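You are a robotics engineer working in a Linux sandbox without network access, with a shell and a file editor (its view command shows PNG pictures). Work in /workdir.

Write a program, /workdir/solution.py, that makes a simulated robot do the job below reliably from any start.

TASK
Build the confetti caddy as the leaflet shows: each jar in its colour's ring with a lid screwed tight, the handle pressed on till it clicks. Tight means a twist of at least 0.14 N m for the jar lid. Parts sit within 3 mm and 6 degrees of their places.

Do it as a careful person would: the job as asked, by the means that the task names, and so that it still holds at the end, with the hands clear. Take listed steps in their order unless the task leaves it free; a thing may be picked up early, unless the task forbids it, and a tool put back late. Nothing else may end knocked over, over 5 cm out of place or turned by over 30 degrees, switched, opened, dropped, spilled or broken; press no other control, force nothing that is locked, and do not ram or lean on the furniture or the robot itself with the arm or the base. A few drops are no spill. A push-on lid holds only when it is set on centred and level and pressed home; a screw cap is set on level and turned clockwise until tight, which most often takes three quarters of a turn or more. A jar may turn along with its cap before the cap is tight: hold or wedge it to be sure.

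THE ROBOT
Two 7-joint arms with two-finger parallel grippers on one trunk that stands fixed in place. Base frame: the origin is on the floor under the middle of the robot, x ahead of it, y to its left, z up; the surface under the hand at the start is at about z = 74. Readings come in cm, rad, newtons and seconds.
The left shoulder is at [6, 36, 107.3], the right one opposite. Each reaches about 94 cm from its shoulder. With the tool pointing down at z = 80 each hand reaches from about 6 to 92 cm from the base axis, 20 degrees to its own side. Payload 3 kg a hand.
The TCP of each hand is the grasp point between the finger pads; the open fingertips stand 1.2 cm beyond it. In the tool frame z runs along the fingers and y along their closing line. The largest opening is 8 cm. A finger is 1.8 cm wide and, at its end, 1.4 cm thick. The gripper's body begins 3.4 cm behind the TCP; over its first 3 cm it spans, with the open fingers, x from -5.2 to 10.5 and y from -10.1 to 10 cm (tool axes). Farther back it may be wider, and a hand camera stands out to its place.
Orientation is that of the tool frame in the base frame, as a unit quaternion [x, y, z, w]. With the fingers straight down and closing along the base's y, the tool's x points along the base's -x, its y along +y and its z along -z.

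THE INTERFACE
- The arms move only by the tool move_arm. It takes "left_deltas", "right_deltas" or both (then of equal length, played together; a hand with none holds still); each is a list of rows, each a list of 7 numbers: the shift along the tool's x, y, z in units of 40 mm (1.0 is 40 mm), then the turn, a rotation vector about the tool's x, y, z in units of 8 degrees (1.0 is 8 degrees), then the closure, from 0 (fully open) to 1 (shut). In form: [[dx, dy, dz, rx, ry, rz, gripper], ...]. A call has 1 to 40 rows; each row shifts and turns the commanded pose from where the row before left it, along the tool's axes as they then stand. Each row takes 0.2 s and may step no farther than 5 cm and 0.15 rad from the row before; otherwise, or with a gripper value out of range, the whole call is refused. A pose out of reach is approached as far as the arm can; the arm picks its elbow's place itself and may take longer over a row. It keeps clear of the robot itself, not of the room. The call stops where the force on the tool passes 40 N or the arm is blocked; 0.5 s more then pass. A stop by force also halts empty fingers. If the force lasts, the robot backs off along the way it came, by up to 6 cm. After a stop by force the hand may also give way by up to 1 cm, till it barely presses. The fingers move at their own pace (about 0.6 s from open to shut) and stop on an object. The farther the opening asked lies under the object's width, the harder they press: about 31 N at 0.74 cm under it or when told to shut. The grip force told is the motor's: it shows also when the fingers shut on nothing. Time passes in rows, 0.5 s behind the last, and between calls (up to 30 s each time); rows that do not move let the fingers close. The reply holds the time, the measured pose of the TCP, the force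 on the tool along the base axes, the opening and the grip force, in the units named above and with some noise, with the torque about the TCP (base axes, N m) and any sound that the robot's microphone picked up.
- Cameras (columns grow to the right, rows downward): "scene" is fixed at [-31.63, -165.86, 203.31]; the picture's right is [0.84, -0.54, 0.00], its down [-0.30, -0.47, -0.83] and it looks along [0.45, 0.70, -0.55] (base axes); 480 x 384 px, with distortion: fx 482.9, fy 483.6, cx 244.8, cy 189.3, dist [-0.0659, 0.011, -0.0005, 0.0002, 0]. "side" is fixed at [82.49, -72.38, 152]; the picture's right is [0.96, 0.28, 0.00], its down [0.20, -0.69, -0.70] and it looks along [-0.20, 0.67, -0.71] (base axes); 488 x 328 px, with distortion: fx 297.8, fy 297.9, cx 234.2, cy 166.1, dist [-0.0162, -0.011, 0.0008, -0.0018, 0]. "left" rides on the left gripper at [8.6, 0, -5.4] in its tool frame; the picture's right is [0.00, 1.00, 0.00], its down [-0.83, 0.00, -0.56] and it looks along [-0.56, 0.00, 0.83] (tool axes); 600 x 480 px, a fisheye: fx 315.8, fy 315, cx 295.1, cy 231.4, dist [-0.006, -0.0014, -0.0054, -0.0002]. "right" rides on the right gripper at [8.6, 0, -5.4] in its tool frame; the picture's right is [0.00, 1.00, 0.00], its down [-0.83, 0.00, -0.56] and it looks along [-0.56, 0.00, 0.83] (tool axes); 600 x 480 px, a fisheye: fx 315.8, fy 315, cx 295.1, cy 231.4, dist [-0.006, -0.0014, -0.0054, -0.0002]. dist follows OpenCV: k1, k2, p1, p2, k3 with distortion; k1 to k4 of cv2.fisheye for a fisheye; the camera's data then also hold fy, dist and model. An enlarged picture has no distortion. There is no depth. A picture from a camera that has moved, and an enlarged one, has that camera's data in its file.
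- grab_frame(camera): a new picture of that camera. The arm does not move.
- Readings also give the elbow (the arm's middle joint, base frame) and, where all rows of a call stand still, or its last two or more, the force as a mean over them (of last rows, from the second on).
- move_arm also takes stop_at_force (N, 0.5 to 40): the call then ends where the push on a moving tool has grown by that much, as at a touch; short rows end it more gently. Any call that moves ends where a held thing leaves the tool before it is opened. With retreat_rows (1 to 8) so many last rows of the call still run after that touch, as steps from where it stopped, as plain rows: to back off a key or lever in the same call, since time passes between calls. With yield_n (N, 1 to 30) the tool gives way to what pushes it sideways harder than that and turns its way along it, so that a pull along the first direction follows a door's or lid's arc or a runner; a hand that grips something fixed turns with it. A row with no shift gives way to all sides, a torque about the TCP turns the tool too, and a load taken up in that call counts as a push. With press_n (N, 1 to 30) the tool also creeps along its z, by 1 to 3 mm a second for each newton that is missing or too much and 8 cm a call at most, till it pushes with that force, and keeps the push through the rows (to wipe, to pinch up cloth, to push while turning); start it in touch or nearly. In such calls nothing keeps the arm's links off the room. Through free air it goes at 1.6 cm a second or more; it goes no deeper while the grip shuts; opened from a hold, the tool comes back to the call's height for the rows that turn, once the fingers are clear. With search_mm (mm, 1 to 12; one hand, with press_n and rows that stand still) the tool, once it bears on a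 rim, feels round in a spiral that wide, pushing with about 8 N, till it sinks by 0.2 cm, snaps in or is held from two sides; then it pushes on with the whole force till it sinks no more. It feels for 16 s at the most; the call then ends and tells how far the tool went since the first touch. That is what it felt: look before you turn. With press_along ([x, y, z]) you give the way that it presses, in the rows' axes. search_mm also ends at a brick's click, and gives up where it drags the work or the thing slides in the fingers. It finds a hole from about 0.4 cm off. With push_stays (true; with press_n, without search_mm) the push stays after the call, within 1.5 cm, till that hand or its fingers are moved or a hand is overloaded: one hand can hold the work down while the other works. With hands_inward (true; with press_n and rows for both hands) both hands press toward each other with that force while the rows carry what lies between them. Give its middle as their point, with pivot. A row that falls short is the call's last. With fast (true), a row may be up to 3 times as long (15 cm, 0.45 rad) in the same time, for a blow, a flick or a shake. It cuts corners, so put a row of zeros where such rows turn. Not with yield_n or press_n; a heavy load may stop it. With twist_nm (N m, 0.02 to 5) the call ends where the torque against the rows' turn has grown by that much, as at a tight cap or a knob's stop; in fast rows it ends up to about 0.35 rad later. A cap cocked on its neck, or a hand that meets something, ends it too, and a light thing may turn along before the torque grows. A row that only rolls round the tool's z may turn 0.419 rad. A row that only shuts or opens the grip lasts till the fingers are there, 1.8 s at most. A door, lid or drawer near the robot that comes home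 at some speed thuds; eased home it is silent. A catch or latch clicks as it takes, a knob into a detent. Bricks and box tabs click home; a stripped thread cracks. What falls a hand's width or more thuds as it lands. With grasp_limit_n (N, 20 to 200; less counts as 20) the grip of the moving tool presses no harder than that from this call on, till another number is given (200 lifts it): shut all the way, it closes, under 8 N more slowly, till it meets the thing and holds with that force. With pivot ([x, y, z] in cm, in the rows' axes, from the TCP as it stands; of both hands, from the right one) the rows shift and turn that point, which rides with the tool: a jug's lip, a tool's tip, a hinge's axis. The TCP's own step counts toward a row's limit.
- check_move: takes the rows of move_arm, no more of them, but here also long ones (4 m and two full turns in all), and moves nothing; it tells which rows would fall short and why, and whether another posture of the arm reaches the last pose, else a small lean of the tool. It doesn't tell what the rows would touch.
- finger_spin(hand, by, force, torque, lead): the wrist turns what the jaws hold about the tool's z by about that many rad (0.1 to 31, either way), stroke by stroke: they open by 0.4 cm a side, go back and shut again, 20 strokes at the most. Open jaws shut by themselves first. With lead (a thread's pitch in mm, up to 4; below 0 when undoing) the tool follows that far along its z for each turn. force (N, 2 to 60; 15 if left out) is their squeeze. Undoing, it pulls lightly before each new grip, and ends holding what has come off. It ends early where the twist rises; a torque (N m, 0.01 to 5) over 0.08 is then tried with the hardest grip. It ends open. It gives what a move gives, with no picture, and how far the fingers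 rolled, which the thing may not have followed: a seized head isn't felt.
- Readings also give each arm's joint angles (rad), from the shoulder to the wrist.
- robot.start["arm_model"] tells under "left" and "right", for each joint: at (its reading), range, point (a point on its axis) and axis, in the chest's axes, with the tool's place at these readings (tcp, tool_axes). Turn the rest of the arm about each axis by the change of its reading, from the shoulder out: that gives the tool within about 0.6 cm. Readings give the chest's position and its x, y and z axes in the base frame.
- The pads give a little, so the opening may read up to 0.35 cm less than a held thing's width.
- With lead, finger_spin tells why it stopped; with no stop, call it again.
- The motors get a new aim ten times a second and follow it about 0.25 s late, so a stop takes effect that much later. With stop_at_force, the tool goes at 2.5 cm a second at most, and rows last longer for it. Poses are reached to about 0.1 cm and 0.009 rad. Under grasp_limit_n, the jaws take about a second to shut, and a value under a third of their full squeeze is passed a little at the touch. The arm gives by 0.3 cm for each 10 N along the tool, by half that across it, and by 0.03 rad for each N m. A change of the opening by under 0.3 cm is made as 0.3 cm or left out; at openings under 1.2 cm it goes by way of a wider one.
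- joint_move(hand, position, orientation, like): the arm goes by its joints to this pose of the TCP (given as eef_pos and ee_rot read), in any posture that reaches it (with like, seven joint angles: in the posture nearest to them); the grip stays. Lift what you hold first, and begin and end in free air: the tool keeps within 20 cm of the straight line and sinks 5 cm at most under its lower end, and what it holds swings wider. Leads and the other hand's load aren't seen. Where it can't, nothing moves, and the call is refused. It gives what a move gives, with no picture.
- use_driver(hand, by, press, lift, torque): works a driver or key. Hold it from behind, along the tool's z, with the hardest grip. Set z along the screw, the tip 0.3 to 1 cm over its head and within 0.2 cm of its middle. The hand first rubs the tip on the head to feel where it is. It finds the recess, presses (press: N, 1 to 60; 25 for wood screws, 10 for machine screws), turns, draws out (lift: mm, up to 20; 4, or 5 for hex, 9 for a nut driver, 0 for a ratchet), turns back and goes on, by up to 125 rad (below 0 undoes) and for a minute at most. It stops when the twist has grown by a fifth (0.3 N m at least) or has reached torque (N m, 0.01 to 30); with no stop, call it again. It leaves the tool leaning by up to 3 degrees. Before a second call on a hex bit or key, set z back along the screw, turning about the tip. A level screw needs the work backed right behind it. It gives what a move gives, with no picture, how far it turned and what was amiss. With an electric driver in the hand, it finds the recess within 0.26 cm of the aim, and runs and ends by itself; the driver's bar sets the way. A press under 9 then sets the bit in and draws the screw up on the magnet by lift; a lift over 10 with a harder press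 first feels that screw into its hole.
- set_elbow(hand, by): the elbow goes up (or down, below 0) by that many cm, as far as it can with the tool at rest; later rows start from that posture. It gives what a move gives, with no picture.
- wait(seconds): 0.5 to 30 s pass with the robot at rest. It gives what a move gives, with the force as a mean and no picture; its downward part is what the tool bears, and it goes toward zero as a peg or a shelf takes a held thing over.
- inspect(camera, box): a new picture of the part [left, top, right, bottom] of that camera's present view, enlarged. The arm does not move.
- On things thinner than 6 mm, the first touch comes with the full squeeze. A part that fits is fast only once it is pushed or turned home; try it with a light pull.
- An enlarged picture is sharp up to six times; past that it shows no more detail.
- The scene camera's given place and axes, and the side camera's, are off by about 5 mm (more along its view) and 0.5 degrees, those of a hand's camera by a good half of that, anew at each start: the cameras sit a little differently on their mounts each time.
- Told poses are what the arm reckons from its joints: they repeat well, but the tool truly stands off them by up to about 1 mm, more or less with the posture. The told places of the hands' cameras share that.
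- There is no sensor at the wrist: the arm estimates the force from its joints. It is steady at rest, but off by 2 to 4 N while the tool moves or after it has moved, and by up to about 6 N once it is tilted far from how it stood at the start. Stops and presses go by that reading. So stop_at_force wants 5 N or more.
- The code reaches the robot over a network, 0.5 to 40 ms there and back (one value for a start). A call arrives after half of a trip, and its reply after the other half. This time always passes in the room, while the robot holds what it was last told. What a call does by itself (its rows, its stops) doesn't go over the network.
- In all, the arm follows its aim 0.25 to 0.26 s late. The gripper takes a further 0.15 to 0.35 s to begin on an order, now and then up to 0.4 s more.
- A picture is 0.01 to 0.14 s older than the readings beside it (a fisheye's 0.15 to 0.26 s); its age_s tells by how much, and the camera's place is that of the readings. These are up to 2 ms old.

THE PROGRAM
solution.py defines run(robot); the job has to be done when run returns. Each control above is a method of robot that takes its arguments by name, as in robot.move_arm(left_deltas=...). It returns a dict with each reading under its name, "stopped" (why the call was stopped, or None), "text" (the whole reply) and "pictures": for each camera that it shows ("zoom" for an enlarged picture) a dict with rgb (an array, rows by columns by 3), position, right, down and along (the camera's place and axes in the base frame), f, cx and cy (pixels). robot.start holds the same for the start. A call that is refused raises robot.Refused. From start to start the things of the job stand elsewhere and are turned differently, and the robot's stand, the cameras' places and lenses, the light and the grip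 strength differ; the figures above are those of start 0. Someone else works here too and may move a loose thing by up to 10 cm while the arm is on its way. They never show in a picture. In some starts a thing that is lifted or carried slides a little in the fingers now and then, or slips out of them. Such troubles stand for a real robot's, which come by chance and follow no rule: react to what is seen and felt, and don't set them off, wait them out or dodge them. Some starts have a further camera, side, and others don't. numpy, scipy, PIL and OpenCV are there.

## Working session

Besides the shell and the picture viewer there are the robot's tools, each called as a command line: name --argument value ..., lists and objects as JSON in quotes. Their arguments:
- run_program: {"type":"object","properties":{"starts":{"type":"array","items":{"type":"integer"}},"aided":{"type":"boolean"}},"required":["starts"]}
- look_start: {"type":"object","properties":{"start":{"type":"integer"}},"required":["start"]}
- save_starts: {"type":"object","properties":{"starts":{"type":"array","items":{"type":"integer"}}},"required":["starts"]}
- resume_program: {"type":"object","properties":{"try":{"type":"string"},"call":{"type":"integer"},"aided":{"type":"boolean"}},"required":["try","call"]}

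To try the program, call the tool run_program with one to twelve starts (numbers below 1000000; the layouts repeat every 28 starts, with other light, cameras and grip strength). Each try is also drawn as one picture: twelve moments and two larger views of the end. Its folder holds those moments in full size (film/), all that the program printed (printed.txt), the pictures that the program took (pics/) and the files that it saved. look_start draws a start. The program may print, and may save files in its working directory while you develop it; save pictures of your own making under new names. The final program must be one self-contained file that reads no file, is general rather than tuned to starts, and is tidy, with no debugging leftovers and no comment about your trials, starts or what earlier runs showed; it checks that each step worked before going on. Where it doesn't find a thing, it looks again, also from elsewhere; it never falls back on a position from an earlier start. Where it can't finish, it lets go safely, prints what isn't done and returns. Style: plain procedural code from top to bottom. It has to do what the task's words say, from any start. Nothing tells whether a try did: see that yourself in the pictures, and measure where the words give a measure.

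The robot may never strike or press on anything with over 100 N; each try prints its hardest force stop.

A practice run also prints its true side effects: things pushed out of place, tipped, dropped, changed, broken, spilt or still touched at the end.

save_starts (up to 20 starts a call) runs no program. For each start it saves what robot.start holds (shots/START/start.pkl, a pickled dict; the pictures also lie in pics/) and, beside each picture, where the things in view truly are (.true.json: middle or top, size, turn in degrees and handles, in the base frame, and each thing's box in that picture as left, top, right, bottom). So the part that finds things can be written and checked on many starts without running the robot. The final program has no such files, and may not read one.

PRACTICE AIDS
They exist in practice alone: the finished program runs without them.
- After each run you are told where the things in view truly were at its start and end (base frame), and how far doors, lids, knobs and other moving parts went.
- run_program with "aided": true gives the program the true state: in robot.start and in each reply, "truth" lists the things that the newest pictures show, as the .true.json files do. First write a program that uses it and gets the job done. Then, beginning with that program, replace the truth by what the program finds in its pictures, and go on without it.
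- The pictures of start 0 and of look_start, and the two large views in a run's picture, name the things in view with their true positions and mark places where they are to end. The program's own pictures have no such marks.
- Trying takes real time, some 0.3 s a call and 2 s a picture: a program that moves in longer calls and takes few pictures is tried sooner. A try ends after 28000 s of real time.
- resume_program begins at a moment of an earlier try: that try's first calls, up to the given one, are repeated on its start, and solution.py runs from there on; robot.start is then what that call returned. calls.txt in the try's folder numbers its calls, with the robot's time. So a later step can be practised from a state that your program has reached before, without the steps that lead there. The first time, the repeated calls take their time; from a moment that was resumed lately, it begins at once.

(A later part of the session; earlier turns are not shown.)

```bash
cd /workdir && cat src/00_head.py src/10_vision.py
```

```text
"""Builds the confetti caddy: pillars, well plate, jars, lids, scoop, pen and handle, in the leaflet's order.

Lengths are in cm, angles in rad unless a name or comment says degrees. A pose is (position, rotation matrix);
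a turned part's z axis points to its upper end.
"""
import contextlib
import functools
import itertools

import cv2
import numpy as np
from scipy.optimize import differential_evolution, least_squares
from scipy.spatial.transform import Rotation

HANDS = ('left', 'right')
SIDE = {'left': 1, 'right': -1}
OTHER = {'left': 'right', 'right': 'left'}
UP = np.array([0., 0., 1.])
LEVEL = np.eye(3)
DOWN = np.diag([-1., 1., -1.])
SHOULDERS = {'left': np.array([6, 36, 107.3]), 'right': np.array([6, -36, 107.3])}
PARKED = {hand: (np.array([60., 54 * SIDE[hand], 99]), DOWN) for hand in HANDS}
FOLDED = 22.5
CAMERA_PLACE = np.array([8.6, 0, -5.4])
CAMERA_AXES = np.array([[0, 1, 0], [-.827, 0, -.562], [-.562, 0, .827]])

TABLE, MAT_TOP, BASE_TOP, POST_TOP = 74., 74.8, 76.6, 84.
SLABS = {'mat': (16.5, 43.5, MAT_TOP), 'base': (6.25, 12.5, BASE_TOP), 'rack': (1.5, 10.5, 76.), 'stand': (1.5, 5, 77.)}
# What stands behind the mat, from the mat's middle: (front, right end, left end, top). Two bins, and the leaflet in steps.
BACKDROP = [(18.3, -90, -24.6, 82.3), (19.8, 25, 90, 82.3), *[(21.5 + 1.1 * i, -90, 90, 76 + 2 * i) for i in range(10)],
            (32.5, -90, 90, 130)]
PILLAR_HOLES = [(4.5, -9.8), (4.5, 9.8), (-4.5, -10.7), (-4.5, 10.7)]
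TOOL_HOLES = {'pen': (0, -10.6), 'scoop': (0, 10.6)}
RINGS = {'pink': (3.4, 6.2), 'blue': (3.4, 0), 'green': (3.4, -6.2),
         'white': (-3.4, 6.2), 'gold': (-3.4, 0), 'silver': (-3.4, -6.2)}

# What the cameras see of each turned part: (radius, height) from its lower end to its upper end.
LOOKS = {name: np.array(profile, float) for name, profile in {
    'pillar': [(0, -2.4), (.25, -2.4), (.39, -2.15), (.39, -1.5), (.8, -1.5), (.8, 1.5), (.39, 1.5), (.39, 2.15),
               (.25, 2.4), (0, 2.4)],
    'jar': [(0, -4.28), (1.87, -4.28), (1.9, -3.16), (1.91, 1.44), (1.8, 3.1), (1.37, 3.54), (1.37, 4.13), (0, 4.13)],
    'closed jar': [(0, -4.28), (1.87, -4.28), (1.9, -3.16), (1.91, 1.44), (1.8, 3.1), (1.69, 3.5), (1.6, 4.8), (0, 4.8)],
    'lid': [(0, -.68), (1.69, -.68), (1.6, .62), (0, .62)],
    'hollow': [(1.3, .68), (1.3, -.55), (0, -.55)],
    'scoop': [(0, -5.2), (.55, -5.2), (.55, 2), (1.05, 2.9), (1.05, 5.2), (.92, 5.2), (.92, 3), (0, 3)],
    'pen': [(0, -5.6), (.58, -5.6), (.58, 3.9), (.5, 3.9), (.1, 5.6), (0, 5.6)],
    'post': [(0, -1.8), (.4, -1.8), (.4, -.25), (.28, 0), (0, 0)],
    'handle': [(0, -2), (.42, -2), (.42, -3.97), (1.1, -3.97), (1.1, -2.22), (.8, -1.55), (.8, 1.18), (1.5, 1.84),
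               (1.5, 3.48), (1.3, 3.73), (.6, 4.08), (0, 4.08)]}.items()}

# Weakens changes of brightness against changes of colour, so that shadows count for less.
SHADELESS = (np.eye(3) - .6 / 3).astype(np.float32)
# Tints (see tint) as they differ from that of the base's wood, and which of them each kind of part shows.
TINTS = {'mat': (-.3, .49), 'table': (-.11, .15), 'wood': (.03, -.08), 'white': (-.17, .35), 'gold': (.08, -1.15),
         'pink': (.22, .52), 'blue': (-.5, .9), 'green': (-.7, -.1), 'orange': (.55, -1.3), 'purple': (.6, 1.3)}
LENGTHS = {'pillar': 4.8, 'jar': 8.8, 'closed jar': 9.2, 'lid': 1.4, 'scoop': 10.4, 'pen': 11.2, 'handle': 8.2}

# The room that each part takes, as cylinders: (radius, from height, to height).
BULK = {'pillar': [(.8, -1.5, 1.5), (.39, -2.4, 2.4)], 'jar': [(1.9, -4.4, 3.1), (1.7, 3.1, 3.3), (1.5, 3.3, 4.4)],
        'closed jar': [(1.9, -4.4, 3.1), (1.7, 3.1, 4.85)],
        'lid': [(1.7, -.7, .7)], 'scoop': [(.55, -5.2, 2.4), (1.05, 2.9, 5.2)], 'pen': [(.58, -5.6, 5.6)],
        'handle': [(1.1, -4, -2.1), (.8, -2.1, 1.6), (1.5, 1.8, 3.55), (1.1, 3.55, 4.05)], 'plate': [(1.1, 0, 2.2)]}
# Where each part can be gripped: (height of the pads' middle, width, steepest slant in degrees, cost).
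BODY_GRIPS = [(1.5, 3.8, 135, 2), (-1, 3.8, 135, 2), (-3, 3.8, 135, 3), (-3.8, 3.8, 135, 4)]
GRIPS = {'pillar': [(.85, 1.6, 30, 0), (.4, 1.6, 135, .3)],
         'jar': [(4.4, 3, 7.5, 0), (4.58, 3, 22.5, .1), (4.8, 3, 52.5, .3), *BODY_GRIPS],
         'closed jar': [(4.65, 3.4, 7.5, 0), (4.85, 3.4, 22.5, .3), (5, 3.4, 52.5, 1), *BODY_GRIPS],
         'lid': [(.5, 3.4, 7.5, 0), (.7, 3.4, 22.5, .3), (.85, 3.4, 45, 1)],
         'scoop': [(4.2, 2.1, 112.5, 0)], 'pen': [(3, 1.16, 112.5, 0), (3.6, 1.16, 45, .5)],
         'handle': [(2.75, 3, 135, 0), (0, 1.6, 135, .5), (-3, 2.2, 135, 1.5)],
         'plate': [(1.3, 2.2, 7.5, 0), (1.55, 2.2, 30, .2)]}
# Where a lying part can be gripped at a pinch: (height, leeway of that, width, slant either way, turn about the fingers).
TIGHT_GRIPS = {'pillar': [(0, 1.5, 1.6, 45, 0), (2.7, .15, .8, 30, 0), (-2.7, .15, .8, 30, 0), (0, .6, 4.8, 8, 90)],
               'jar': [(-.8, 3.3, 3.8, 45, 0)], 'closed jar': [(-.8, 3.3, 3.8, 45, 0)], 'pen': [(-1, 4, 1.16, 45, 0)],
               'scoop': [(-1.8, 3, 1.1, 45, 0), (4.2, .6, 2.1, 45, 0)], 'lid': [(0, .3, 3.4, 60, 0)],
               'handle': [(2.75, .8, 3, 45, 0), (-.2, .4, 1.6, 45, 0), (-3.3, .5, 2.2, 45, 0)]}
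# The tilt in degrees at which a part is laid down. A lid that stood on its edge is let go at a slant, from which it tips flat.
LYING = {'pillar': 90, 'jar': 90, 'closed jar': 90, 'handle': 86, 'scoop': 86, 'pen': 90, 'lid': 45}
AROUND = np.arange(24) * np.pi / 12
PLAY = 1.2
REGRASP = 4
LID_ON_JAR = 4.15

# The seats, in the leaflet's order: (what fits, place on the base, height of the seated part, depth, what marks it).
SEATS = {**{f'pillar {i + 1}': ('pillar', place, 78.1, .9, 'pin hole') for i, place in enumerate(PILLAR_HOLES)},
         'well plate': ('plate', (0, 0), 80.2, 4.4, 'pins'),
         **{f'{colour} jar': ('jar', place, 81., 3.7, 'ring') for colour, place in RINGS.items()},
         **{f'{colour} lid': ('lid', place, 85.5, .7, 'jar') for colour, place in RINGS.items()},
         'scoop': ('scoop', TOOL_HOLES['scoop'], 80.8, 4.6, 'tool hole'),
         'pen': ('pen', TOOL_HOLES['pen'], 81.2, 4.6, 'tool hole'),
         'handle': ('handle', (0, 0), 86.4, 1.6, 'post')}
MARK_HEIGHTS = {'pin hole': 0, 'ring': 3.6, 'tool hole': 3.6, 'jar': 4.4, 'post': 7.2}

# The loose parts besides the well plate: (kind, tints, number).
STOCK = [('scoop', ('orange',), 1), ('pen', ('purple', 'pink'), 1), ('jar', ('pink',), 1), ('jar', ('blue',), 1),
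         ('jar', ('green',), 1), ('jar', ('gold', 'wood'), 1), ('jar', ('white',), 2), ('lid', ('white',), 6),
         ('handle', ('wood',), 1), ('pillar', ('wood',), 4)]

mounts = {hand: np.zeros(6) for hand in HANDS}
readings = {}
scene = {}
parts = []
first_look = dict(views=[], parts=[])
misses = []
lidded = set()
loads = {}
sounds = []
closures = {hand: 0. for hand in HANDS}


class Trouble(Exception):
    """Something is not as it should be; the job goes on after a new look at everything."""


# ---------------------------------------------------------------- geometry

def unit(v):
    return v / (np.linalg.norm(v, axis=-1, keepdims=True) + 1e-12)


def turn(vector):
    return Rotation.from_rotvec(vector).as_matrix()


def compose(a, b):
    return a[0] + a[1] @ b[0], a[1] @ b[1]


def invert(pose):
    return -pose[1].T @ pose[0], pose[1].T


def turned(pose, vector, pivot):
    return pivot + turn(vector) @ (pose[0] - pivot), turn(vector) @ pose[1]


def heading(angle):
    return np.array([np.cos(angle), np.sin(angle), 0])


def tipped(tilt, bearing):
    """The rotation that leans the upward axis by tilt toward a bearing."""
    return turn(tilt * np.cross(UP, heading(bearing)))


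def swing(start, end):
    """The shortest turn from one direction to another, as a rotation vector."""
    return unit(np.cross(start, end)) * np.arccos(np.clip(start @ end, -1, 1))


def tilt_of(pose):
    return np.arccos(np.clip(pose[1][2, 2], -1, 1))


def hand_boxes(width):
    """The gripper as boxes (lowest corner, highest corner) in the tool frame; the first six are the fingers."""
    fingers = [(.9, 1.4, -.65, 1.15), (1, 2, -1.6, -.65), (1.05, 2.6, -3.4, -1.6)]
    boxes = [[(-x, min(s * width / 2, s * (width / 2 + thick)), low), (x, max(s * width / 2, s * (width / 2 + thick)), high)]
             for x, thick, low, high in fingers for s in (-1, 1)]
    boxes += [[(-1.6, -10.3, -4.8), (1.6, 10.3, -3.4)], [(-2, -10.3, -11.3), (2, 10.3, -4.8)],
              [(-5.2, -1.6, -10.5), (-2, 1.6, -4.3)], [(7.3, -1.5, -8.3), (10.7, 1.5, -4.5)],
              [(2, -1, -10), (7.5, 1, -6.5)]]
    return np.array(boxes, float)


def box_points(low, high, spacing):
    axes = [np.linspace(a, b, int((b - a) / spacing) + 2) for a, b in zip(low, high)]
    points = np.stack(np.meshgrid(*axes), -1).reshape(-1, 3)
    return points[((points == low) | (points == high)).any(1)]


# ---------------------------------------------------------------- pictures and model edges

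def make_view(picture, hand, width):
    """A hand camera's picture with its geometry; what the gripper hides is blanked."""
    view = dict(hand=hand, told_eye=np.array(picture['position'], float), rgb=np.ascontiguousarray(picture['rgb']),
                told_axes=np.array([picture[k] for k in ('right', 'down', 'along')], float),
                f=(picture['f'], picture.get('fy', picture['f'])), middle=(picture['cx'], picture['cy']),
                fisheye=picture['dist'].tolist() if picture.get('model') == 'fisheye' else None, floor=0, fields={})
    apply_mount(view)
    hidden = (picture['rgb'].max(2) == 0).astype(np.uint8) * bool(view['fisheye'])
    hidden = cv2.dilate(cv2.morphologyEx(hidden, cv2.MORPH_OPEN, np.ones((9, 9))), np.ones((9, 9)))
    palm = [[(-1.6, y, -4.8), (1.6, y + 2, -3.4)] for y in range(-10, 10, 2)]
    for low, high in [*hand_boxes(width)[:6], *np.array(palm)]:
        corners = view['told_eye'] + (box_points(low, high, 9) - CAMERA_PLACE) @ CAMERA_AXES.T @ view['told_axes']
        cover(hidden, view, corners)
    view['smooth'] = cv2.GaussianBlur(np.float32(view['rgb']), (0, 0), .7 if view['fisheye'] else 1.2)
    view['smooth'][hidden > 0] = np.nan
    return view


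def cover(mask, view, points):
    cv2.fillConvexPoly(mask, cv2.convexHull(np.clip(project(view, points), -2e4, 2e4).astype(np.int32)), 1)


def apply_mount(view):
    """Corrects the told camera pose by the measured error of the camera's mount."""
    error = mounts[view['hand']]
    view['eye'] = view['told_eye'] + error[:3] @ view['told_axes']
    view['axes'] = turn(error[3:]).T @ view['told_axes']


def project(view, points):
    q = (points - view['eye']).astype(np.float32) @ view['axes'].T.astype(np.float32)
    x, y, z = q[..., 0], q[..., 1], q[..., 2]
    if view['fisheye']:
        k1, k2, k3, k4 = view['fisheye']
        r = np.sqrt(x * x + y * y) + 1e-6
        t = np.minimum(np.arctan2(r, z), 1.3)
        s = t * t
        scale = t * (1 + s * (k1 + s * (k2 + s * (k3 + s * k4)))) / r
    else:
        scale = 1 / np.maximum(z, .01)
    return np.stack([x * scale * view['f'][0] + view['middle'][0], y * scale * view['f'][1] + view['middle'][1]], -1)


def sample(image, pixels, outside=np.nan, blend=cv2.INTER_LINEAR):
    flat = pixels.reshape(-1, 2).astype(np.float32)
    padded = np.resize(flat, (len(flat) // 1000 + 1, 1000, 2))
    values = cv2.remap(image, padded, None, blend, borderValue=(outside,) * 4)
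    return values.reshape(-1, *image.shape[2:])[:len(flat)].reshape(pixels.shape[:-1] + image.shape[2:])


def circle_edges(x, y, z, radius, count=24):
    a = np.arange(count) * 2 * np.pi / count
    out = np.stack([np.cos(a), np.sin(a), 0 * a], 1)
    return np.hstack([[x, y, z] + radius * out, np.cross(UP, out)])


def rectangle_edges(half_x, half_y, z):
    along_y = [[s * half_x, y, z, 0, 1, 0] for s in (-1, 1) for y in np.linspace(-.9, .9, 16) * half_y]
    along_x = [[x, s * half_y, z, 1, 0, 0] for s in (-1, 1) for x in np.linspace(-.8, .8, 8) * half_x]
    return np.array(along_y + along_x, float)


HOLE_EDGES = ([circle_edges(x, y, 0, .42) for x, y in PILLAR_HOLES]
              + [circle_edges(x, y, 0, .65) for x, y in TOOL_HOLES.values()])
FLAT_EDGES = {name: rectangle_edges(x, y, 0) for name, (x, y, _) in SLABS.items()}
FLAT_EDGES['base'] = np.vstack([FLAT_EDGES['base'], *HOLE_EDGES])
FLAT_EDGES['ring'] = np.vstack([circle_edges(0, 0, 0, 2.04), circle_edges(0, 0, 0, 2.75)])
FLAT_EDGES['plate'] = np.vstack([FLAT_EDGES['ring'] + [x, y, 0, 0, 0, 0] for x, y in RINGS.values()])
FLAT_EDGES['pin hole'], FLAT_EDGES['tool hole'] = circle_edges(0, 0, 0, .42), circle_edges(0, 0, 0, .71)


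@functools.cache
def surface(kind):
    """Points on a part, in its own frame."""
    points = [circle_edges(0, 0, z, radius, 16)[:, :3] for radius, low, high in BULK[kind]
              for z in np.linspace(low, high, int((high - low) / .5) + 2)]
    return np.vstack(points + [box_points((-6.25, -12.5, -.6), (6.25, 12.5, 0), 1.5)] * (kind == 'plate'))


def radius_at(profile, heights):
    outer = profile[np.argmin(profile[:, 1]):np.argmax(profile[:, 1]) + 2]
    return np.interp(heights, np.maximum.accumulate(outer[:, 1]) + np.arange(len(outer)) * 1e-6, outer[:, 0], 0, 0)


def turned_edges(kind, eye, spacing):
    """The outline and the sharp rims that an eye sees of a turned shape, as points and tangents."""
    profile = LOOKS[kind]
    far, bearing = np.hypot(eye[0], eye[1]) + 1e-6, np.arctan2(eye[1], eye[0])
    steps = np.diff(profile, axis=0)
    normals = unit(steps[:, ::-1] * [1, -1])
    facing = lambda i, j, a: normals[i, 0] * (far * np.cos(a) - profile[j, 0]) + normals[i, 1] * (eye[2] - profile[j, 1]) > 0
    found = []
    for i, ((r, h), step, (out, up)) in enumerate(zip(profile, steps, normals)):
        length = np.linalg.norm(step)
        cosine = (r * out - up * (eye[2] - h)) / (out * far) if out > .01 else 2
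        if abs(cosine) < 1:
            count = int(length * np.hypot(far, (eye[2] - h) * .5) / np.hypot(far, eye[2] - h) / spacing + .5)
            found += [[r + step[0] * t, h + step[1] * t, side * np.arccos(cosine), step[0] / length, step[1] / length, 0]
                      for t in (np.arange(count) + .5) / max(count, 1) for side in (-1, 1)]
        if i and r > 0:
            a = np.linspace(-np.pi, np.pi, max(8, int(2 * np.pi * r / spacing)), endpoint=False) + .1
            before, after = facing(i - 1, i, a), facing(i, i, a)
            convex = steps[i - 1, 0] * step[1] - steps[i - 1, 1] * step[0] > 0
            crease = before & after & ('jar' in kind or normals[i - 1] @ normals[i] < .3)
            found += [[r, h, x, 0, 0, 1] for x in a[crease | (convex & (before != after))]]
    r, h, a, t_out, t_up, t_round = np.array(found).T[..., None]
    out = np.hstack([np.cos(a + bearing), np.sin(a + bearing), 0 * a])
    points = r * out + h * UP
    ray = points[:, None] + unit(eye - points)[:, None] * np.geomspace(.15, 9, 24)[:, None]
    inside = np.hypot(ray[..., 0], ray[..., 1]) < radius_at(profile, ray[..., 2]) - .03
    return np.hstack([points, t_out * out + t_up * UP + t_round * np.cross(UP, out)])[~inside.any(1)]


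def edges(kind, pose, view, spacing=.25):
    """The edges of a part that a view should show; what is sunk into a hole is left out."""
    p, R = pose
    local = FLAT_EDGES[kind] if kind in FLAT_EDGES else turned_edges(kind, (view['eye'] - p) @ R, spacing)
    points, tangents = p + local[:, :3] @ R.T, local[:, 3:] @ R.T
    shown = points[:, 2] > min(view['floor'], p[2]) - .3
    return points[shown], tangents[shown]


def edge_offsets(view, points, tangents, span):
    """How far the nearest strong edge of the picture lies from each model edge, in which direction, and its weight."""
    across = unit(np.cross(points - view['eye'], tangents))
    pixel = np.linalg.norm(points - view['eye'], axis=1) / view['f'][0]
    reach = np.maximum(span, 2.5 * pixel)
    t = np.linspace(-1, 1, 33)
    line = points[:, None] + (reach[:, None] * t)[..., None] * across[:, None]
    step = (np.maximum(pixel, span / 16)[:, None] * across)[:, None]
    slide = (np.maximum(1.5 * pixel, .05)[:, None] * tangents)[:, None]
    read = lambda shift: sample(view['smooth'], project(view, line + shift))
    change = np.linalg.norm(sum(read(k * slide + step) - read(k * slide - step) for k in (-1, 0, 1)) @ SHADELESS, axis=2) / 3
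    change = np.where(np.isfinite(change).all(1, keepdims=True), change, 0)
    peak = (change[:, 1:-1] >= change[:, :-2]) & (change[:, 1:-1] > change[:, 2:])
    merit = peak * np.sqrt(change[:, 1:-1]) * (1 - .5 * t[1:-1] ** 2)
    i, n = merit.argmax(1) + 1, np.arange(len(points))
    a, b, c = change[n, i - 1], change[n, i], change[n, i + 1]
    offset = reach * (t[i] + np.clip((a - c) / (2 * np.minimum(a - 2 * b + c, -1e-6)), -.5, .5) / 16)
    faint = 3 + .06 * np.nan_to_num(read(0)[n, i]).mean(1)
    weight = (merit.max(1) > 0) * b ** 2 / (b ** 2 + faint ** 2) / (1 + (2 * offset / reach) ** 2) ** 2
    return offset, across, weight / (8 * np.hypot(.5 * pixel, .02) ** 2)


def fit(kind, pose, views, freedom, span=.4, frame=LEVEL, pivot=None):
    """Fits a pose to the pictures. freedom: the expected error in shift and in turn about a pivot, along the frame's axes."""
    (p, R), pivot = pose, pose[0] if pivot is None else pivot
    basis = np.kron(np.eye(2), frame) * freedom
    state = change = np.zeros(6)
    for reach in [span, span, *np.geomspace(span, .1, 7)]:
        normal, target = np.eye(6), -state
        for view in views:
            points, tangents = edges(kind, (p, R), view)
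            offset, across, weight = edge_offsets(view, points, tangents, reach)
            rows = np.hstack([across, np.cross(points - pivot - change[:3], across)]) @ basis
            normal, target = normal + (rows.T * weight) @ rows, target + (rows.T * weight) @ offset
        state = state + np.linalg.solve(normal, target)
        change = basis @ state
        p, R = turned(pose, change[3:], pivot)
        p = p + change[:3]
    return p, R


def edge_field(view, blur):
    """The direction of the picture's edges as a doubled angle; its length is near 1000 on a clear edge."""
    blur = round(max(blur, 1.) * 2) / 2
    if blur not in view['fields']:
        smooth = cv2.GaussianBlur(np.log(np.float32(view['rgb']) + 10) @ SHADELESS, (0, 0), blur)
        gx, gy = (cv2.Sobel(smooth, -1, *order, scale=blur / 8) for order in ((1, 0), (0, 1)))
        xx, yy, xy = (gx * gx).sum(2), (gy * gy).sum(2), (gx * gy).sum(2)
        field = np.dstack([xx - yy, 2 * xy]) / (xx + yy + .03 ** 2)[..., None]
        view['fields'][blur] = np.int16(1000 * field * np.isfinite(view['smooth'][..., :1]))
    return view['fields'][blur]


def edge_scores(view, kind, R, centres, blur):
    """How well the picture's edges match the part at each of some neighbouring places (1 at best)."""
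    middle = centres.mean(0)
    points, tangents = edges(kind, (middle, R), view, .3 + 1.5 * blur)
    du, dv = unit(project(view, points + .1 * tangents) - project(view, points)).T
    field = edge_field(view, blur * view['f'][0] / np.linalg.norm(middle - view['eye']))
    found = sample(field, project(view, centres[:, None] + (points - middle)), 0)
    return (found[..., 0] @ (dv * dv - du * du) - found[..., 1] @ (2 * du * dv)) / (1000 * len(points))


def share_seen(kind, pose, view):
    return np.isfinite(sample(view['smooth'], project(view, edges(kind, pose, view)[0]))[:, 0]).mean()


def match(kind, pose, views):
    """How well the edges of a part at this pose show in the pictures: near 0 by chance, 1 at best."""
    total = sum(edge_scores(view, kind, pose[1], pose[0][None], .07)[0] for view in views)
    return total / max(sum(share_seen(kind, pose, view) for view in views), .4 * min(len(views), 3), .4)


def flat_grid(middle, half_x, half_y, step):
    xs, ys = (np.arange(-int(half / step), int(half / step) + 1) * step for half in (half_x, half_y))
    return middle + np.stack(np.broadcast_arrays(xs[:, None], ys, 0), -1)


def lock_on(kind, pose, views, reach, step=.12, turns=(LEVEL,), frame=LEVEL):
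    """Shifts a pose along a frame's x and y, by reach at most, and turns it to where its edges match the pictures best."""
    centres = pose[0] + flat_grid(0, reach, reach, step).reshape(-1, 3) @ frame.T
    scores = np.array([sum(edge_scores(view, kind, R @ pose[1], centres, step) for view in views) for R in turns])
    which, where = np.unravel_index(scores.argmax(), scores.shape)
    return centres[where], turns[which] @ pose[1]


def tint(rgb):
    """Colour without brightness: log(red / green) and log(blue / green)."""
    logs = np.log(rgb + 3)
    return logs[..., ::2] - logs[..., 1:2]


def middle_value(values):
    """The median over the first axis, leaving out what is not seen."""
    ordered, count = np.sort(values, 0), np.isfinite(values).sum(0, keepdims=True)
    return np.take_along_axis(ordered, count // 2, 0)[0]


def find_slab(name, views, middle, half_x, half_y, yaws):
    """Finds the blue mat on the wooden table, or a wooden slab on the mat, by its size."""
    size_x, size_y, top = SLABS[name]
    step, best = .25, (-np.inf, None)
    for yaw in yaws:
        places = flat_grid(0, half_x + 3, half_y + 3, step) @ turn(UP * yaw).T + [*middle[:2], top]
        colours = [tint(sample(view['smooth'], project(view, places))) for view in views]
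        warmth = middle_value(np.array([c[..., 0] - c[..., 1] for c in colours]))
        neutral = np.nanpercentile(warmth, [10, 90]).mean()
        warm = np.nan_to_num(np.clip((warmth - neutral) * 4, -1, 1)) * (-1 if name == 'mat' else 1)
        sizes = [(int(2 * (size_y + m) / step) | 1, int(2 * (size_x + m) / step) | 1) for m in (-1.5, 0, 1.5)]
        core, slab, around = (cv2.boxFilter(warm, -1, size, normalize=False, borderType=cv2.BORDER_CONSTANT) for size in sizes)
        areas = np.diff(np.prod(sizes, 1))
        score = ((slab - core) / areas[0] - (around - slab) / areas[1]) / 2
        if score.max() > best[0]:
            best = score.max(), (places.reshape(-1, 3)[score.argmax()], turn(UP * yaw))
    return best[1], best[0]


def calibrate(views, base):
    """Finds the base's pose and the mount errors of both hand cameras from views of the base's holes."""
    holes = np.array([(x, y, 0) for x, y in [*PILLAR_HOLES, *TOOL_HOLES.values()]], float)
    sights = []
    for view in views:
        seen = np.isfinite(sample(view['smooth'], project(view, base[0] + holes @ base[1].T))[:, 0])
        if seen.sum() >= 4:
            pose = lock_on('base', base, [view], 2, .2, turn(np.arange(-.1, .11, .02)[:, None] * UP))
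            pose = fit('base', pose, [view], [.5, .5, .5, .01, .01, .02], .35)
            if match('base', pose, [view]) > .6:
                sights.append((view, holes[seen], (pose[0] + holes[seen] @ pose[1].T - view['eye']) @ view['axes'].T))
    spread = np.array(([.3] * 3 + [.007] * 3) * 2 + [3, 3, .03, .1])

    def misfit(x):
        errors = [x / spread]
        for view, local, sight in sights:
            mount = x[6 * HANDS.index(view['hand']):][:6]
            places = base[0] + x[12:15] + local @ (turn(UP * x[15]) @ base[1]).T
            expected = ((places - view['told_eye']) @ view['told_axes'].T - mount[:3]) @ turn(mount[3:])
            errors.append(np.cross(unit(sight), expected).ravel() / (.12 if view['fisheye'] else .08))
        return np.concatenate(errors)

    x = least_squares(misfit, np.zeros(16), x_scale=spread, loss='soft_l1', f_scale=2).x
    mounts.update(left=x[:6], right=x[6:12])
    for view in views:
        apply_mount(view)
    counts = [sum(view['hand'] == hand for view, _, _ in sights) for hand in HANDS]
    return (base[0] + x[12:15], turn(UP * x[15]) @ base[1]), min(counts)
```

```bash
cd /workdir && cat src/30_arms.py src/40_plan.py
```

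```text
# ---------------------------------------------------------------- moving the arms

def tool_pose(hand):
    return np.array(readings[hand + '_eef_pos'], float), Rotation.from_quat(readings[hand + '_ee_rot']).as_matrix()


def pointing(yaw, tilt=0, bearing=0):
    """A tool orientation: straight down and rolled by yaw, then tilted so that the fingers point toward a bearing."""
    return tipped(-tilt, bearing) @ turn(UP * yaw) @ DOWN


def raised(pose, height):
    return pose[0] + UP * height, pose[1]


def posture(hand, p, R):
    """For tool poses: how far the arm is stretched, whether its wrist can take them, the wrist's place and the forearm's way."""
    dot = lambda a, b: (a * b).sum(-1, keepdims=True)
    along, shoulder = R[..., 2], SHOULDERS[hand]
    outward = unit(p - 20.7 * along - shoulder)
    offset = -unit(outward - dot(outward, along) * along)
    for _ in range(8):
        wrist = p - 20.7 * along + 8.8 * offset
        stretch, way = np.linalg.norm(wrist - shoulder, axis=-1, keepdims=True), unit(wrist - shoulder)
        bend = np.arccos(np.clip((stretch ** 2 + 39.3 ** 2 - 32.7 ** 2) / (2 * stretch * 39.3), -1, 1)) + .21
        forearm = np.cos(bend) * way - np.sin(bend) * unit(UP - way[..., 2:] * way)
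        offset = unit(offset - unit(forearm - dot(forearm, along) * along))
    roll = -SIDE[hand] * np.arctan2(dot(np.cross(offset, R[..., 0]), along), dot(offset, R[..., 0]))
    roll = (roll + 1.25 * np.pi) % (2 * np.pi) - np.pi
    easy = (np.abs(roll) < 2.65) & (dot(forearm, along) < .95) & (dot(offset, outward * [1, 1, 0]) < 0)
    return stretch[..., 0], easy[..., 0], wrist, forearm


def within_reach(hand, pose, limit=71.8):
    """A tool pose, shifted toward the shoulder or away from it as far as the arm's length demands."""
    p, R = pose
    while excess := (stretch := posture(hand, p, R)[0]) - np.clip(stretch, FOLDED, limit):
        p = p + (excess + .02 * np.sign(excess)) * unit((SHOULDERS[hand] - p) * [1, 1, 0])
    return p, R


def tilt_and_yaw(hand, pose):
    """Splits an orientation into tilt and yaw; the yaw wraps round where the wrist's roll ends."""
    p, R = pose
    tilt = swing(-UP, R[:, 2])
    level = turn(-tilt) @ R
    middle = np.arctan2(*(p - SHOULDERS[hand])[1::-1]) - SIDE[hand] * np.pi / 4
    return np.append(tilt, (np.arctan2(-level[1, 0], -level[0, 0]) - middle + np.pi) % (2 * np.pi) - np.pi + middle)


def line(hand, start, end, step=4.5):
    """The poses along a straight move that starts and ends gently."""
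    a, b = tilt_and_yaw(hand, start), tilt_and_yaw(hand, end)
    steps = max(np.linalg.norm(end[0] - start[0]) / step, (np.linalg.norm((b - a)[:3]) + abs((b - a)[3])) / .14)
    count = int(1.25 * steps) + 1
    shares = np.cumsum(np.minimum(np.minimum(np.arange(count) + 1, count - np.arange(count)), max(count / 5, 1)))
    between = lambda t: (start[0] + (end[0] - start[0]) * t, turn((a + (b - a) * t)[:3]) @ pointing((a + (b - a) * t)[3]))
    return [within_reach(hand, between(t)) for t in shares / shares[-1]]


def rows_for(hand, path):
    poses = [tool_pose(hand), *path]
    steps = [compose(invert(a), b) for a, b in zip(poses, poses[1:])]
    return [[*(p / 4).tolist(), *(Rotation.from_matrix(R).as_rotvec(degrees=True) / 8).tolist(), closures[hand]]
            for p, R in steps]


def play(robot, paths, **options):
    """Takes the hands along their paths; tells why they were stopped, if they were."""
    count = max(len(path) for path in paths.values())
    rows = {hand: rows_for(hand, path + path[-1:] * (count - len(path))) for hand, path in paths.items()}
    for first in range(0, count, 40):
        readings.update(robot.move_arm(**{hand + '_deltas': rows[hand][first:first + 40] for hand in rows}, **options))
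        sounds.append(str(readings.pop('heard', '')))
        log_move(paths, options)  #dbg
        if readings['stopped']:
            break
    return readings['stopped']


def move(robot, **routes):
    """Moves the hands through free air by way of the given poses."""
    paths, routes = {}, {hand: [within_reach(hand, pose) for pose in route] for hand, route in routes.items()}
    for hand, route in routes.items():
        paths[hand] = []
        for start, end in zip([tool_pose(hand), *route], route):
            paths[hand] += line(hand, start, end) + [end]
    stopped = play(robot, paths)
    for hand, route in routes.items():
        if not stopped and .3 < np.linalg.norm(route[-1][0] - tool_pose(hand)[0]) < 3:
            stopped = play(robot, {hand: line(hand, tool_pose(hand), route[-1])})
        p, R = compose(invert(route[-1]), tool_pose(hand))
        if stopped or np.linalg.norm(p) > 1.2 or Rotation.from_matrix(R).magnitude() > .08:
            raise Trouble(f'the {hand} arm did not get to its aim: {str(stopped or "it fell short")[:90]}')


def raise_elbow(robot, hand):
    """Keeps the shoulder from drifting into a flipped posture, in which the arm cannot reach across."""
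    if abs(readings[hand + '_joint angles'][2]) > .6:
        readings.update(robot.set_elbow(hand=hand, by=20))


def feel(robot, hand, end, force, step=.4):
    """Moves slowly toward a pose until the tool meets something; tells whether it did."""
    return bool(play(robot, {hand: line(hand, tool_pose(hand), end, step)}, stop_at_force=force))


def press(robot, hand, force, path=None, **options):
    """Pushes straight down with a steady force, at rest or along a path."""
    pose = tool_pose(hand)
    return play(robot, {hand: path or [pose] * 8}, press_n=force, press_along=(-pose[1][2]).tolist(), **options)


def set_grip(robot, hand, width, **options):
    closures[hand] = float(np.clip(1 - width / 8, 0, 1))
    play(robot, {hand: [tool_pose(hand)]}, **options)
    return readings[hand + '_gripper_width']


def wide_view(robot, hand):
    return make_view(robot.grab_frame(camera=hand)['pictures'][hand], hand, readings[hand + '_gripper_width'])


def close_view(robot, hand, point, radius):
    """An enlarged picture of what lies within a radius of a point."""
    lens, (p, R) = robot.start['pictures'][hand], tool_pose(hand)
    camera = dict(eye=p + R @ CAMERA_PLACE, axes=CAMERA_AXES @ R.T, f=(lens['f'], lens['f']),
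                  middle=(lens['cx'], lens['cy']), fisheye=lens['dist'].tolist())
    size = np.array(lens['rgb'].shape[1::-1])
    half = np.clip(lens['f'] * np.arctan(radius / np.linalg.norm(point - camera['eye'])), 50, size.min() / 2 - 5)
    middle = np.clip(project(camera, point), half, size - half)
    box = [int(x) for x in (*(middle - half), *(middle + half))]
    return make_view(robot.inspect(camera=hand, box=box)['pictures']['zoom'], hand, readings[hand + '_gripper_width'])


# ---------------------------------------------------------------- keeping clear of things

def block(pose, half_x, half_y, radius, top):
    """An obstacle: a rounded rectangle that reaches from the floor up to top."""
    return [*pose[0][:2], np.arctan2(pose[1][1, 0], pose[1][0, 0]), half_x, half_y, radius, top]


def backdrop():
    """The bins and the leaflet, which stand behind the place where the mat was first seen."""
    middles = [compose(scene['first mat'], (np.array([front + 31, (right + left) / 2, 0]), LEVEL)) for front, right, left, _ in BACKDROP]
    return [block(middle, 30, (left - right) / 2 - 1, 1, top) for middle, (_, right, left, top) in zip(middles, BACKDROP)]


def obstacles(*skipped):
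    blocks = [*backdrop(), block(scene['mat'], 200, 200, 0, TABLE), block(scene['base'], 0, 0, .7, POST_TOP)]
    blocks += [block(pose, half_x, half_y, .2, pose[0][2]) for pose, half_x, half_y in slabs(*skipped)]
    for part in others(*skipped):
        p, R = part['pose']
        for radius, low, high in BULK[part['kind']]:
            ends = p + np.outer([low, high], R[:, 2])
            run = (ends[1] - ends[0])[:2]
            flat = (ends.mean(0), turn(UP * np.arctan2(run[1], run[0])))
            top = ends[:, 2].max() + radius * np.hypot(*R[:2, 2])
            rounding = radius * abs(R[2, 2])
            blocks.append(block(flat, np.hypot(*run) / 2, radius - rounding, rounding + .3, top + .05))
    return np.array(blocks, np.float32)


def distances(points, blocks):
    """How far each point is from the nearest obstacle."""
    x, y, yaw, half_x, half_y, radius, top = np.asarray(blocks, np.float32).T
    dx, dy, dz = (points[..., i, None].astype(np.float32) - c for i, c in enumerate((x, y, top)))
    signed = lambda a, b: np.hypot(np.maximum(a, 0), np.maximum(b, 0)) + np.minimum(np.maximum(a, b), 0)
    flat = signed(np.abs(dx * np.cos(yaw) + dy * np.sin(yaw)) - half_x, np.abs(dy * np.cos(yaw) - dx * np.sin(yaw)) - half_y)
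    return signed(flat - radius, dz).min(-1)


@functools.cache
def hand_points(width):
    """Points on the gripper in the tool frame, and the room that each of them needs."""
    boxes = hand_boxes(width)
    fingers = np.vstack([box_points(low, high, .8) for low, high in boxes[:6]])
    body = np.vstack([*(box_points(low, high, 1.5) for low, high in boxes[6:]),
                      *(circle_edges(0, 0, z, 4.4)[:, :3] for z in (-10.5, -12.5, -14.5, -17))])
    return np.vstack([fingers, body]), np.repeat([.15, .5], [len(fingers), len(body)])


def drawn_back(tool, distance):
    """A tool pose moved away from what lies between the fingers: at first as nearly upward as these allow, then straight up."""
    p, R = tool
    return p + min(distance, 4) * unit(UP - R[2, 1] * R[:, 1]) + max(distance - 4, 0) * UP, R


def spare_room(tool, points, needs, blocks):
    """How much more room than they need the gripper's points have at a tool pose, and on the way there if that is slanted."""
    places = [drawn_back(tool, distance)[0] for distance in ((0, 2, 4) if abs(tool[1][2, 1]) > .15 else (0,))]
    return distances(np.array(places)[:, None] + points @ tool[1].T, blocks).min(0) - needs


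def room(hand, tool, points, needs, blocks):
    """How much more room than they need the gripper, its load and the arm have at a tool pose."""
    _, _, wrist, forearm = posture(hand, *tool)
    arm = np.array([tool[0] - 20.7 * tool[1][:, 2], wrist, wrist - 10 * forearm, wrist - 20 * forearm])
    return min((distances(tool[0] + points @ tool[1].T, blocks) - needs).min(), distances(arm, blocks).min() - 7)


def travel(robot, hand, goal):
    """Goes up, across above everything in the way, and down to a tool pose."""
    raise_elbow(robot, hand)
    points, needs = hand_points(max(readings[hand + '_gripper_width'], 8 * (1 - closures[hand])))
    load = loads.get(hand)
    if load:
        carried = load['grasp'][0] + surface(load['kind']) @ load['grasp'][1].T
        points, needs = np.vstack([points, carried]), np.append(needs, np.full(len(carried), .5))
    blocks, start = obstacles(*loads.values()), tool_pose(hand)
    a, b = tilt_and_yaw(hand, start), tilt_and_yaw(hand, goal)
    # From one tilt to another the tool passes through upright, or the wrist might flip.
    upright = min(np.linalg.norm(tilt[:3]) for tilt in (a, b, a - b)) > .25
    between = [((start[0] + goal[0]) / 2, pointing((a[3] + b[3]) / 2))] * bool(upright)
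    free = lambda poses, blocks: all(room(hand, pose, points, needs, blocks) > 1.2
                                     for ends in itertools.pairwise(poses) for pose in line(hand, *ends, 2))
    # A way is given by its height and by how far ahead it may pass; low and direct ways are tried first.
    lowest = start[0][2] if load else max(start[0][2], goal[0][2])
    ways = itertools.product(np.arange(lowest, 125, 2), scene['base'][0][0] + np.array([60, 3, -5, -13]))
    for level, ahead in sorted(ways, key=lambda way: way[0] + .3 * sum(max(p[0] - way[1], 0) for p, _ in (start, goal))):
        across = [(np.array([min(p[0], ahead), p[1], level]), R) for p, R in (start, *between, goal)]
        route = [raised(start, level - start[0][2]), *across, raised(goal, level - goal[0][2]), goal]
        if free(across, blocks) and all(free(leg, blocks[len(BACKDROP):]) for leg in (route[:2], route[-3:-1])):
            return move(robot, **{hand: [b for a, b in zip([start, *route], route) if b is goal or not np.allclose(a[0], b[0])
                                         or not np.allclose(a[1], b[1])]})
    raise Trouble(f'no free way for the {hand} hand')


def park(robot, hand):
    if np.linalg.norm(tool_pose(hand)[0] - PARKED[hand][0]) > 3:
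        travel(robot, hand, PARKED[hand])


# ---------------------------------------------------------------- choosing grasps

def held_at(height, pitch, shy):
    """A part's pose in the tool frame: gripped at a height, slanted by pitch, and with the pads shy of its axis."""
    R = turn([0, pitch, 0]) @ DOWN
    return UP * .25 - height * R[:, 2] + shy * np.sign(R[2, 0]) * R[:, 0], R


def clashes(kind, grasp, width):
    """Whether a held part would reach into the gripper."""
    boxes = hand_boxes(width + .1) + np.repeat([0, .3], [6, 5])[:, None, None] * [[-1], [1]]
    placed = (grasp[0] + surface(kind) @ grasp[1].T)[:, None]
    return ((placed > boxes[:, 0]) & (placed < boxes[:, 1])).all(2).any()


def centred(grasp):
    """A part's pose in the tool frame once the fingers have shut on it and lined it up."""
    p, R = grasp
    kept = [1, 0, 1] if abs(R[1, 2]) < .7 else [0, 1, 0]
    return p * [1, 0, 1], turn(swing(R[:, 2], unit(R[:, 2] * kept))) @ R


def grasps(kind):
    """The usual ways to hold a part: its pose in the tool frame, the width gripped, the fingers' play, the hold's drawback."""
    found = []
    for height, width, steepest, penalty in GRIPS[kind]:
        for pitch in np.radians(np.arange(-steepest, steepest + 1, 7.5)):
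            # The fingertips must not reach past the underside of a lying part.
            shy = max(0, .9 * (abs(np.sin(pitch)) + abs(np.cos(pitch))) - width / 2 + .27) * (abs(pitch) > .7)
            found.append(dict(grasp=held_at(height, pitch, shy), width=width, play=PLAY, penalty=penalty + shy))
    return [way for way in found if not clashes(kind, way['grasp'], way['width'])]


def opening(kind, pose, way):
    """How wide the fingers open to come or go; they have to pass the knob of a standing handle."""
    return max(way['width'], 3 * (kind == 'handle' and tilt_of(pose) < .5)) + way['play']


def tool_choices(pose, grasp, turns=AROUND):
    """The tool poses all round a part's axis that hold it in a given way."""
    p, R = pose
    if abs(R[2, 2]) < .995:
        R = tipped(tilt_of(pose), np.arctan2(R[1, 2], R[0, 2])) @ turn(UP * np.arctan2(R[1, 2], R[0, 2]))
    R = R @ turn(turns[:, None] * UP) @ grasp[1].T
    return p - R @ grasp[0], R


def near_blocks(blocks, point):
    return blocks[[distances(point, [b]) < 25 for b in blocks]]


def shortfalls(hand, places, Rs, blocks):
    """By how much tool poses lie beyond what an arm can do (below 0 if it can), and how awkward they are for it."""
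    stretch, easy, wrist, _ = posture(hand, places, Rs)
    tilts = np.arccos(np.clip(-Rs[:, 2, 2], -1, 1))
    cramped = FOLDED + .5 - np.linalg.norm((wrist - SHOULDERS[hand])[:, :2], axis=1)
    beyond = np.max([stretch - 71.6, cramped, 5 * (tilts - 1.2), -27 - places[:, 1] * SIDE[hand], 7 - distances(wrist, blocks),
                     np.where(easy, -1, 2)], 0)
    strain = np.maximum(0, np.maximum(stretch - 67, cramped + 4)) ** 3 / 20
    return beyond, 3 * tilts ** 2 + 3 * Rs[:, 2, 1] ** 2 + .2 * (1 + Rs[:, 0, 0]) + strain


def grasp_costs(part, pose, ways, blocks):
    """How awkward it is to hold a part at a pose: by hand, way of holding, and turn round the part's axis."""
    blocks, back = near_blocks(blocks, pose[0]), backdrop()
    costs = np.full((2, len(ways), len(AROUND)), np.inf)
    for g, way in enumerate(ways):
        places, Rs = tool_choices(pose, way['grasp'])
        points, needs = hand_points(opening(part['kind'], pose, way))
        beyond, awkward = np.swapaxes([shortfalls(hand, places, Rs, blocks) for hand in HANDS], 0, 1)
        for a in np.flatnonzero(beyond.min(0) < 0):
            placed = places[a] + points @ Rs[a].T
            if placed[:, 2].min() > TABLE and (spare := spare_room((places[a], Rs[a]), points, needs, blocks)).min() >= 0:
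                cost = way['penalty'] + max(0, 2 - distances(placed, back).min()) ** 2 + 4 * max(0, .15 - spare.min())
                cost += 2 * max(0, 1 - spare[placed[:, 2] > pose[0][2] - .3].min()) ** 2
                costs[:, g, a] = np.where(beyond[:, a] < 0, cost + awkward[:, a], np.inf)
    return costs


def tight_grasps(part, blocks, askew):
    """Searches finely for ways to take a lying part out of a tight spot: with less play, shallow, askew, or by both ends."""
    kind, pose, blocks = part['kind'], part['pose'], near_blocks(blocks, part['pose'][0])
    walls = blocks[blocks[:, 6] > pose[0][2]]
    gap = lambda p, R: distances(p + surface(kind) @ R.T, walls).min() if len(walls) else 0
    least_gap = min(gap(*pose), 0) - .5

    def way_for(x, grip, side):
        (height, leeway, width, slant, across), (shift, pitch, roll, skew, shy) = grip, x
        p, R = held_at(height + leeway * shift, side * np.radians(90 + slant * pitch), shy * (.3 + width / 8 + .17 * (kind in TOOL_HOLES)))
        grasp = turn(UP * skew) @ (p - UP * .25) + UP * .25, turn(UP * (skew + np.radians(across))) @ R @ turn(UP * ((1 - side) * np.pi / 2 + roll))
        play = min(round(.7 + width / np.cos(skew) - width + 1.8 * abs(np.tan(skew)), 1), 8 - width)
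        return dict(grasp=grasp, width=width, play=play, penalty=3 + shy + abs(skew) * LENGTHS[kind])

    def badness(x, hand, grip, side):
        way = way_for(x, grip, side)
        places, Rs = tool_choices(pose, way['grasp'], AROUND[:1])
        points, needs = hand_points(opening(kind, pose, way))
        beyond, awkward = shortfalls(hand, places, Rs, blocks)
        spare = min(spare_room((places[0], Rs[0]), points, needs, blocks).min(), -beyond[0], .4)
        # The fingers swing a part that they take askew into line, which needs room, too.
        swung = centred(way['grasp'])
        jammed = max(0, least_gap - gap(*compose((places[0], Rs[0]), swung))) + 5 * clashes(kind, swung, way['width'])
        return way['penalty'] + min(awkward[0], 9) - 30 * spare + 10 * (spare < 0) + 10 * jammed

    limits, hands = [(-1, 1), (-1, 1), (-.8, .8), (-askew, askew), (0, 1)], [hand for hand in HANDS if pose[0][1] * SIDE[hand] > -8]
    improve = lambda *choice: differential_evolution(badness, limits, choice, maxiter=40, popsize=6, seed=0, polish=False).x
    return [way_for(improve(hand, grip, side), grip, side) for hand, grip, side in itertools.product(hands, TIGHT_GRIPS[kind], (-1, 1))]


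def rests_for(part, lying):
    """Free places where a part can be put down to be taken up again in another way, or by the other hand."""
    kind, blocks = part['kind'], obstacles(part)
    spots = scene['base'][0] + np.array([(x, y, 0) for x in (-15.5, -11) for y in range(-24, 25, 4)]) @ scene['base'][1].T
    free = np.minimum(distances(spots * [1, 1, 0] + UP * 75.2, blocks[blocks[:, 6] > 75]), 8) - np.abs(spots[:, 1]) / 20
    chosen = []
    for spot in spots[np.argsort(-free)]:
        if len(chosen) < 4 and all(np.linalg.norm(spot - other) > 5 + 2 * len(chosen) for other in chosen):
            chosen.append(spot)
    if lying:
        attitudes = [tipped(np.radians(LYING[kind]), bearing) for bearing in np.arange(8) * np.pi / 4] if kind in LYING else []
    else:
        attitudes = [LEVEL] * (kind in ('jar', 'closed jar', 'lid', 'handle'))
    poses = [(resting(kind, spot, R), R) for spot in chosen for R in attitudes]
    rests = [dict(pose=pose, depth=0, mark=None) for pose in poses
             if distances(pose[0] + surface(kind) @ pose[1].T, blocks[blocks[:, 6] > 75]).min() > 1]
    holes = [seat_for(name) for name in SEATS if kind == SEATS[name][0] == 'pillar' and not lying and not part_in(name)]
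    return rests + holes


def stop_costs(part, stop, ways):
    """The grasp costs at a seat or a rest. The handle and the lids go on only in a grip that is upright enough not to swivel."""
    ways = [dict(way, grasp=centred(way['grasp'])) for way in ways]
    slanted = np.array([way['grasp'][1][2, 2] > {'post': -.96, 'jar': -.85}.get(stop['mark'], 2) for way in ways])
    return np.where(slanted[:, None], np.inf, grasp_costs(part, stop['pose'], ways, obstacles(part)))


def plan(part, goals, daring=0):
    """The next move that brings a part toward one of its goals, by way of three rests at most. None if there is no way.

    Where it is hemmed in, the margins round its neighbours are given up step by step (daring).
    """
    ways, blocks = grasps(part['kind']), obstacles(part)
    blocks[:, 5:] -= daring * np.array([1, .3])
    over_turns = lambda costs: costs if part['kind'] == 'plate' else costs.min(2, keepdims=True)
    starts = [part['pose']] + [(part['pose'][0], part['pose'][1] @ DOWN)] * (part['kind'] == 'pillar')
    firsts = [grasp_costs(part, pose, ways, blocks) for pose in starts]
    if goals and np.min(firsts) > 7 and .7 < tilt_of(part['pose']) < 2.4:
        ways += tight_grasps(part, blocks, .4 + 1.3 * daring)
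        firsts = [grasp_costs(part, pose, ways, blocks) for pose in starts]
    stops, tables, best = [], [], (np.inf,)
    for stage in range(3 if goals and np.isfinite(firsts).any() else 0):
        more = rests_for(part, lying=stage == 2) if stage else goals
        stops, tables = stops + more, tables + [stop_costs(part, stop, ways) for stop in more]
        links = np.array([[(over_turns(a) + over_turns(b)).min() + REGRASP for b in tables] for a in tables])
        onward = np.where(np.arange(len(stops)) < len(goals), 0, np.inf)
        for _ in range(3):
            onward = np.minimum(onward, (links + onward).min(1))
        for start, first in zip(starts, firsts):
            for stop, table, rest in zip(stops, tables, onward):
                total = over_turns(first) + over_turns(table) + rest
                if total.min() < best[0]:
                    best = total.min(), np.unravel_index(total.argmin(), total.shape), start, first, stop, table
        if best[0] < REGRASP * (1 + 2 * stage):
            break
    if np.isinf(best[0]):
        return plan(part, goals, daring + .17) if goals and daring < .3 else None
    cost, (h, g, a), start, first, stop, table = best
    grasp, plate = ways[g]['grasp'], part['kind'] == 'plate'
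    take = tool_choices(start, grasp)[1][a if plate else first[h, g].argmin()]
    gives = tool_choices(stop['pose'], centred(grasp))[1]
    return dict(ways[g], cost=cost + 50 * daring, hand=HANDS[h], grasp=(grasp[0], take.T @ start[1]), start=start, stop=stop,
                take=take, give=gives[a if plate else table[h, g].argmin()], arc=gives[free_arc(table[h, g])])


def plan_push(part):
    """A push of the shut fingers on an end of a lying part that gets it out of a tight spot: (hand, from, to), or None."""
    kind, (p, R), blocks = part['kind'], part['pose'], obstacles(part)
    body = p + surface(kind) @ R.T
    walls, best = blocks[:, 6] > body[:, 2].min() + .5, (0, None)
    gap = lambda shift: distances(body + shift, blocks[walls]).min()
    freedom = lambda shift: min(distances(p + shift, [one for one in blocks[len(BACKDROP):] if one[6] > 78]), 8)
    sides = [turn(UP * yaw) @ turn([0, np.pi / 2, 0]) @ turn(UP * lean) for yaw in AROUND[::6] for lean in (0, .13)]
    for end in -1, 1:
        costs, radius = 0, BULK[kind][0][0]
        ways = [dict(grasp=(UP * (.7 + .3 * radius) + aside * radius * np.cross(UP, S[:, 2]) - end * (LENGTHS[kind] / 2 + 2.4) * S[:, 2], S),
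                     width=0, play=0, penalty=4 * abs(aside)) for S in sides for aside in (0, -.5, .5)]
        for shift in -end * np.arange(0, 21, 2)[:, None] * unit(R[:, 2] * [1, 1, 0]):
            costs = np.maximum(costs, grasp_costs(part, (p + shift, R), ways, blocks))
            if gap(shift) < min(gap(0), 0) - .2 or ground(p + shift) != ground(p):
                break
            merit = freedom(shift) - freedom(0) - 1 - .1 * (costs.min() + np.linalg.norm(shift))
            if merit > best[0]:
                h, g, a = np.unravel_index(costs.argmin(), costs.shape)
                places, Rs = tool_choices(part['pose'], ways[g]['grasp'])
                best = merit, (HANDS[h], (places[a], Rs[a]), (places[a] + shift + unit(shift), Rs[a]))
    return best[1]


def free_arc(costs):
    """The longest clockwise run of turns round a part's axis that are all nearly as good as the best one."""
    free, count = costs < costs.min() + 3, len(costs)
    runs = [list(itertools.takewhile(lambda i: free[i], np.arange(first, first - count, -1) % count)) for first in range(count)]
    return max(runs, key=len)
```

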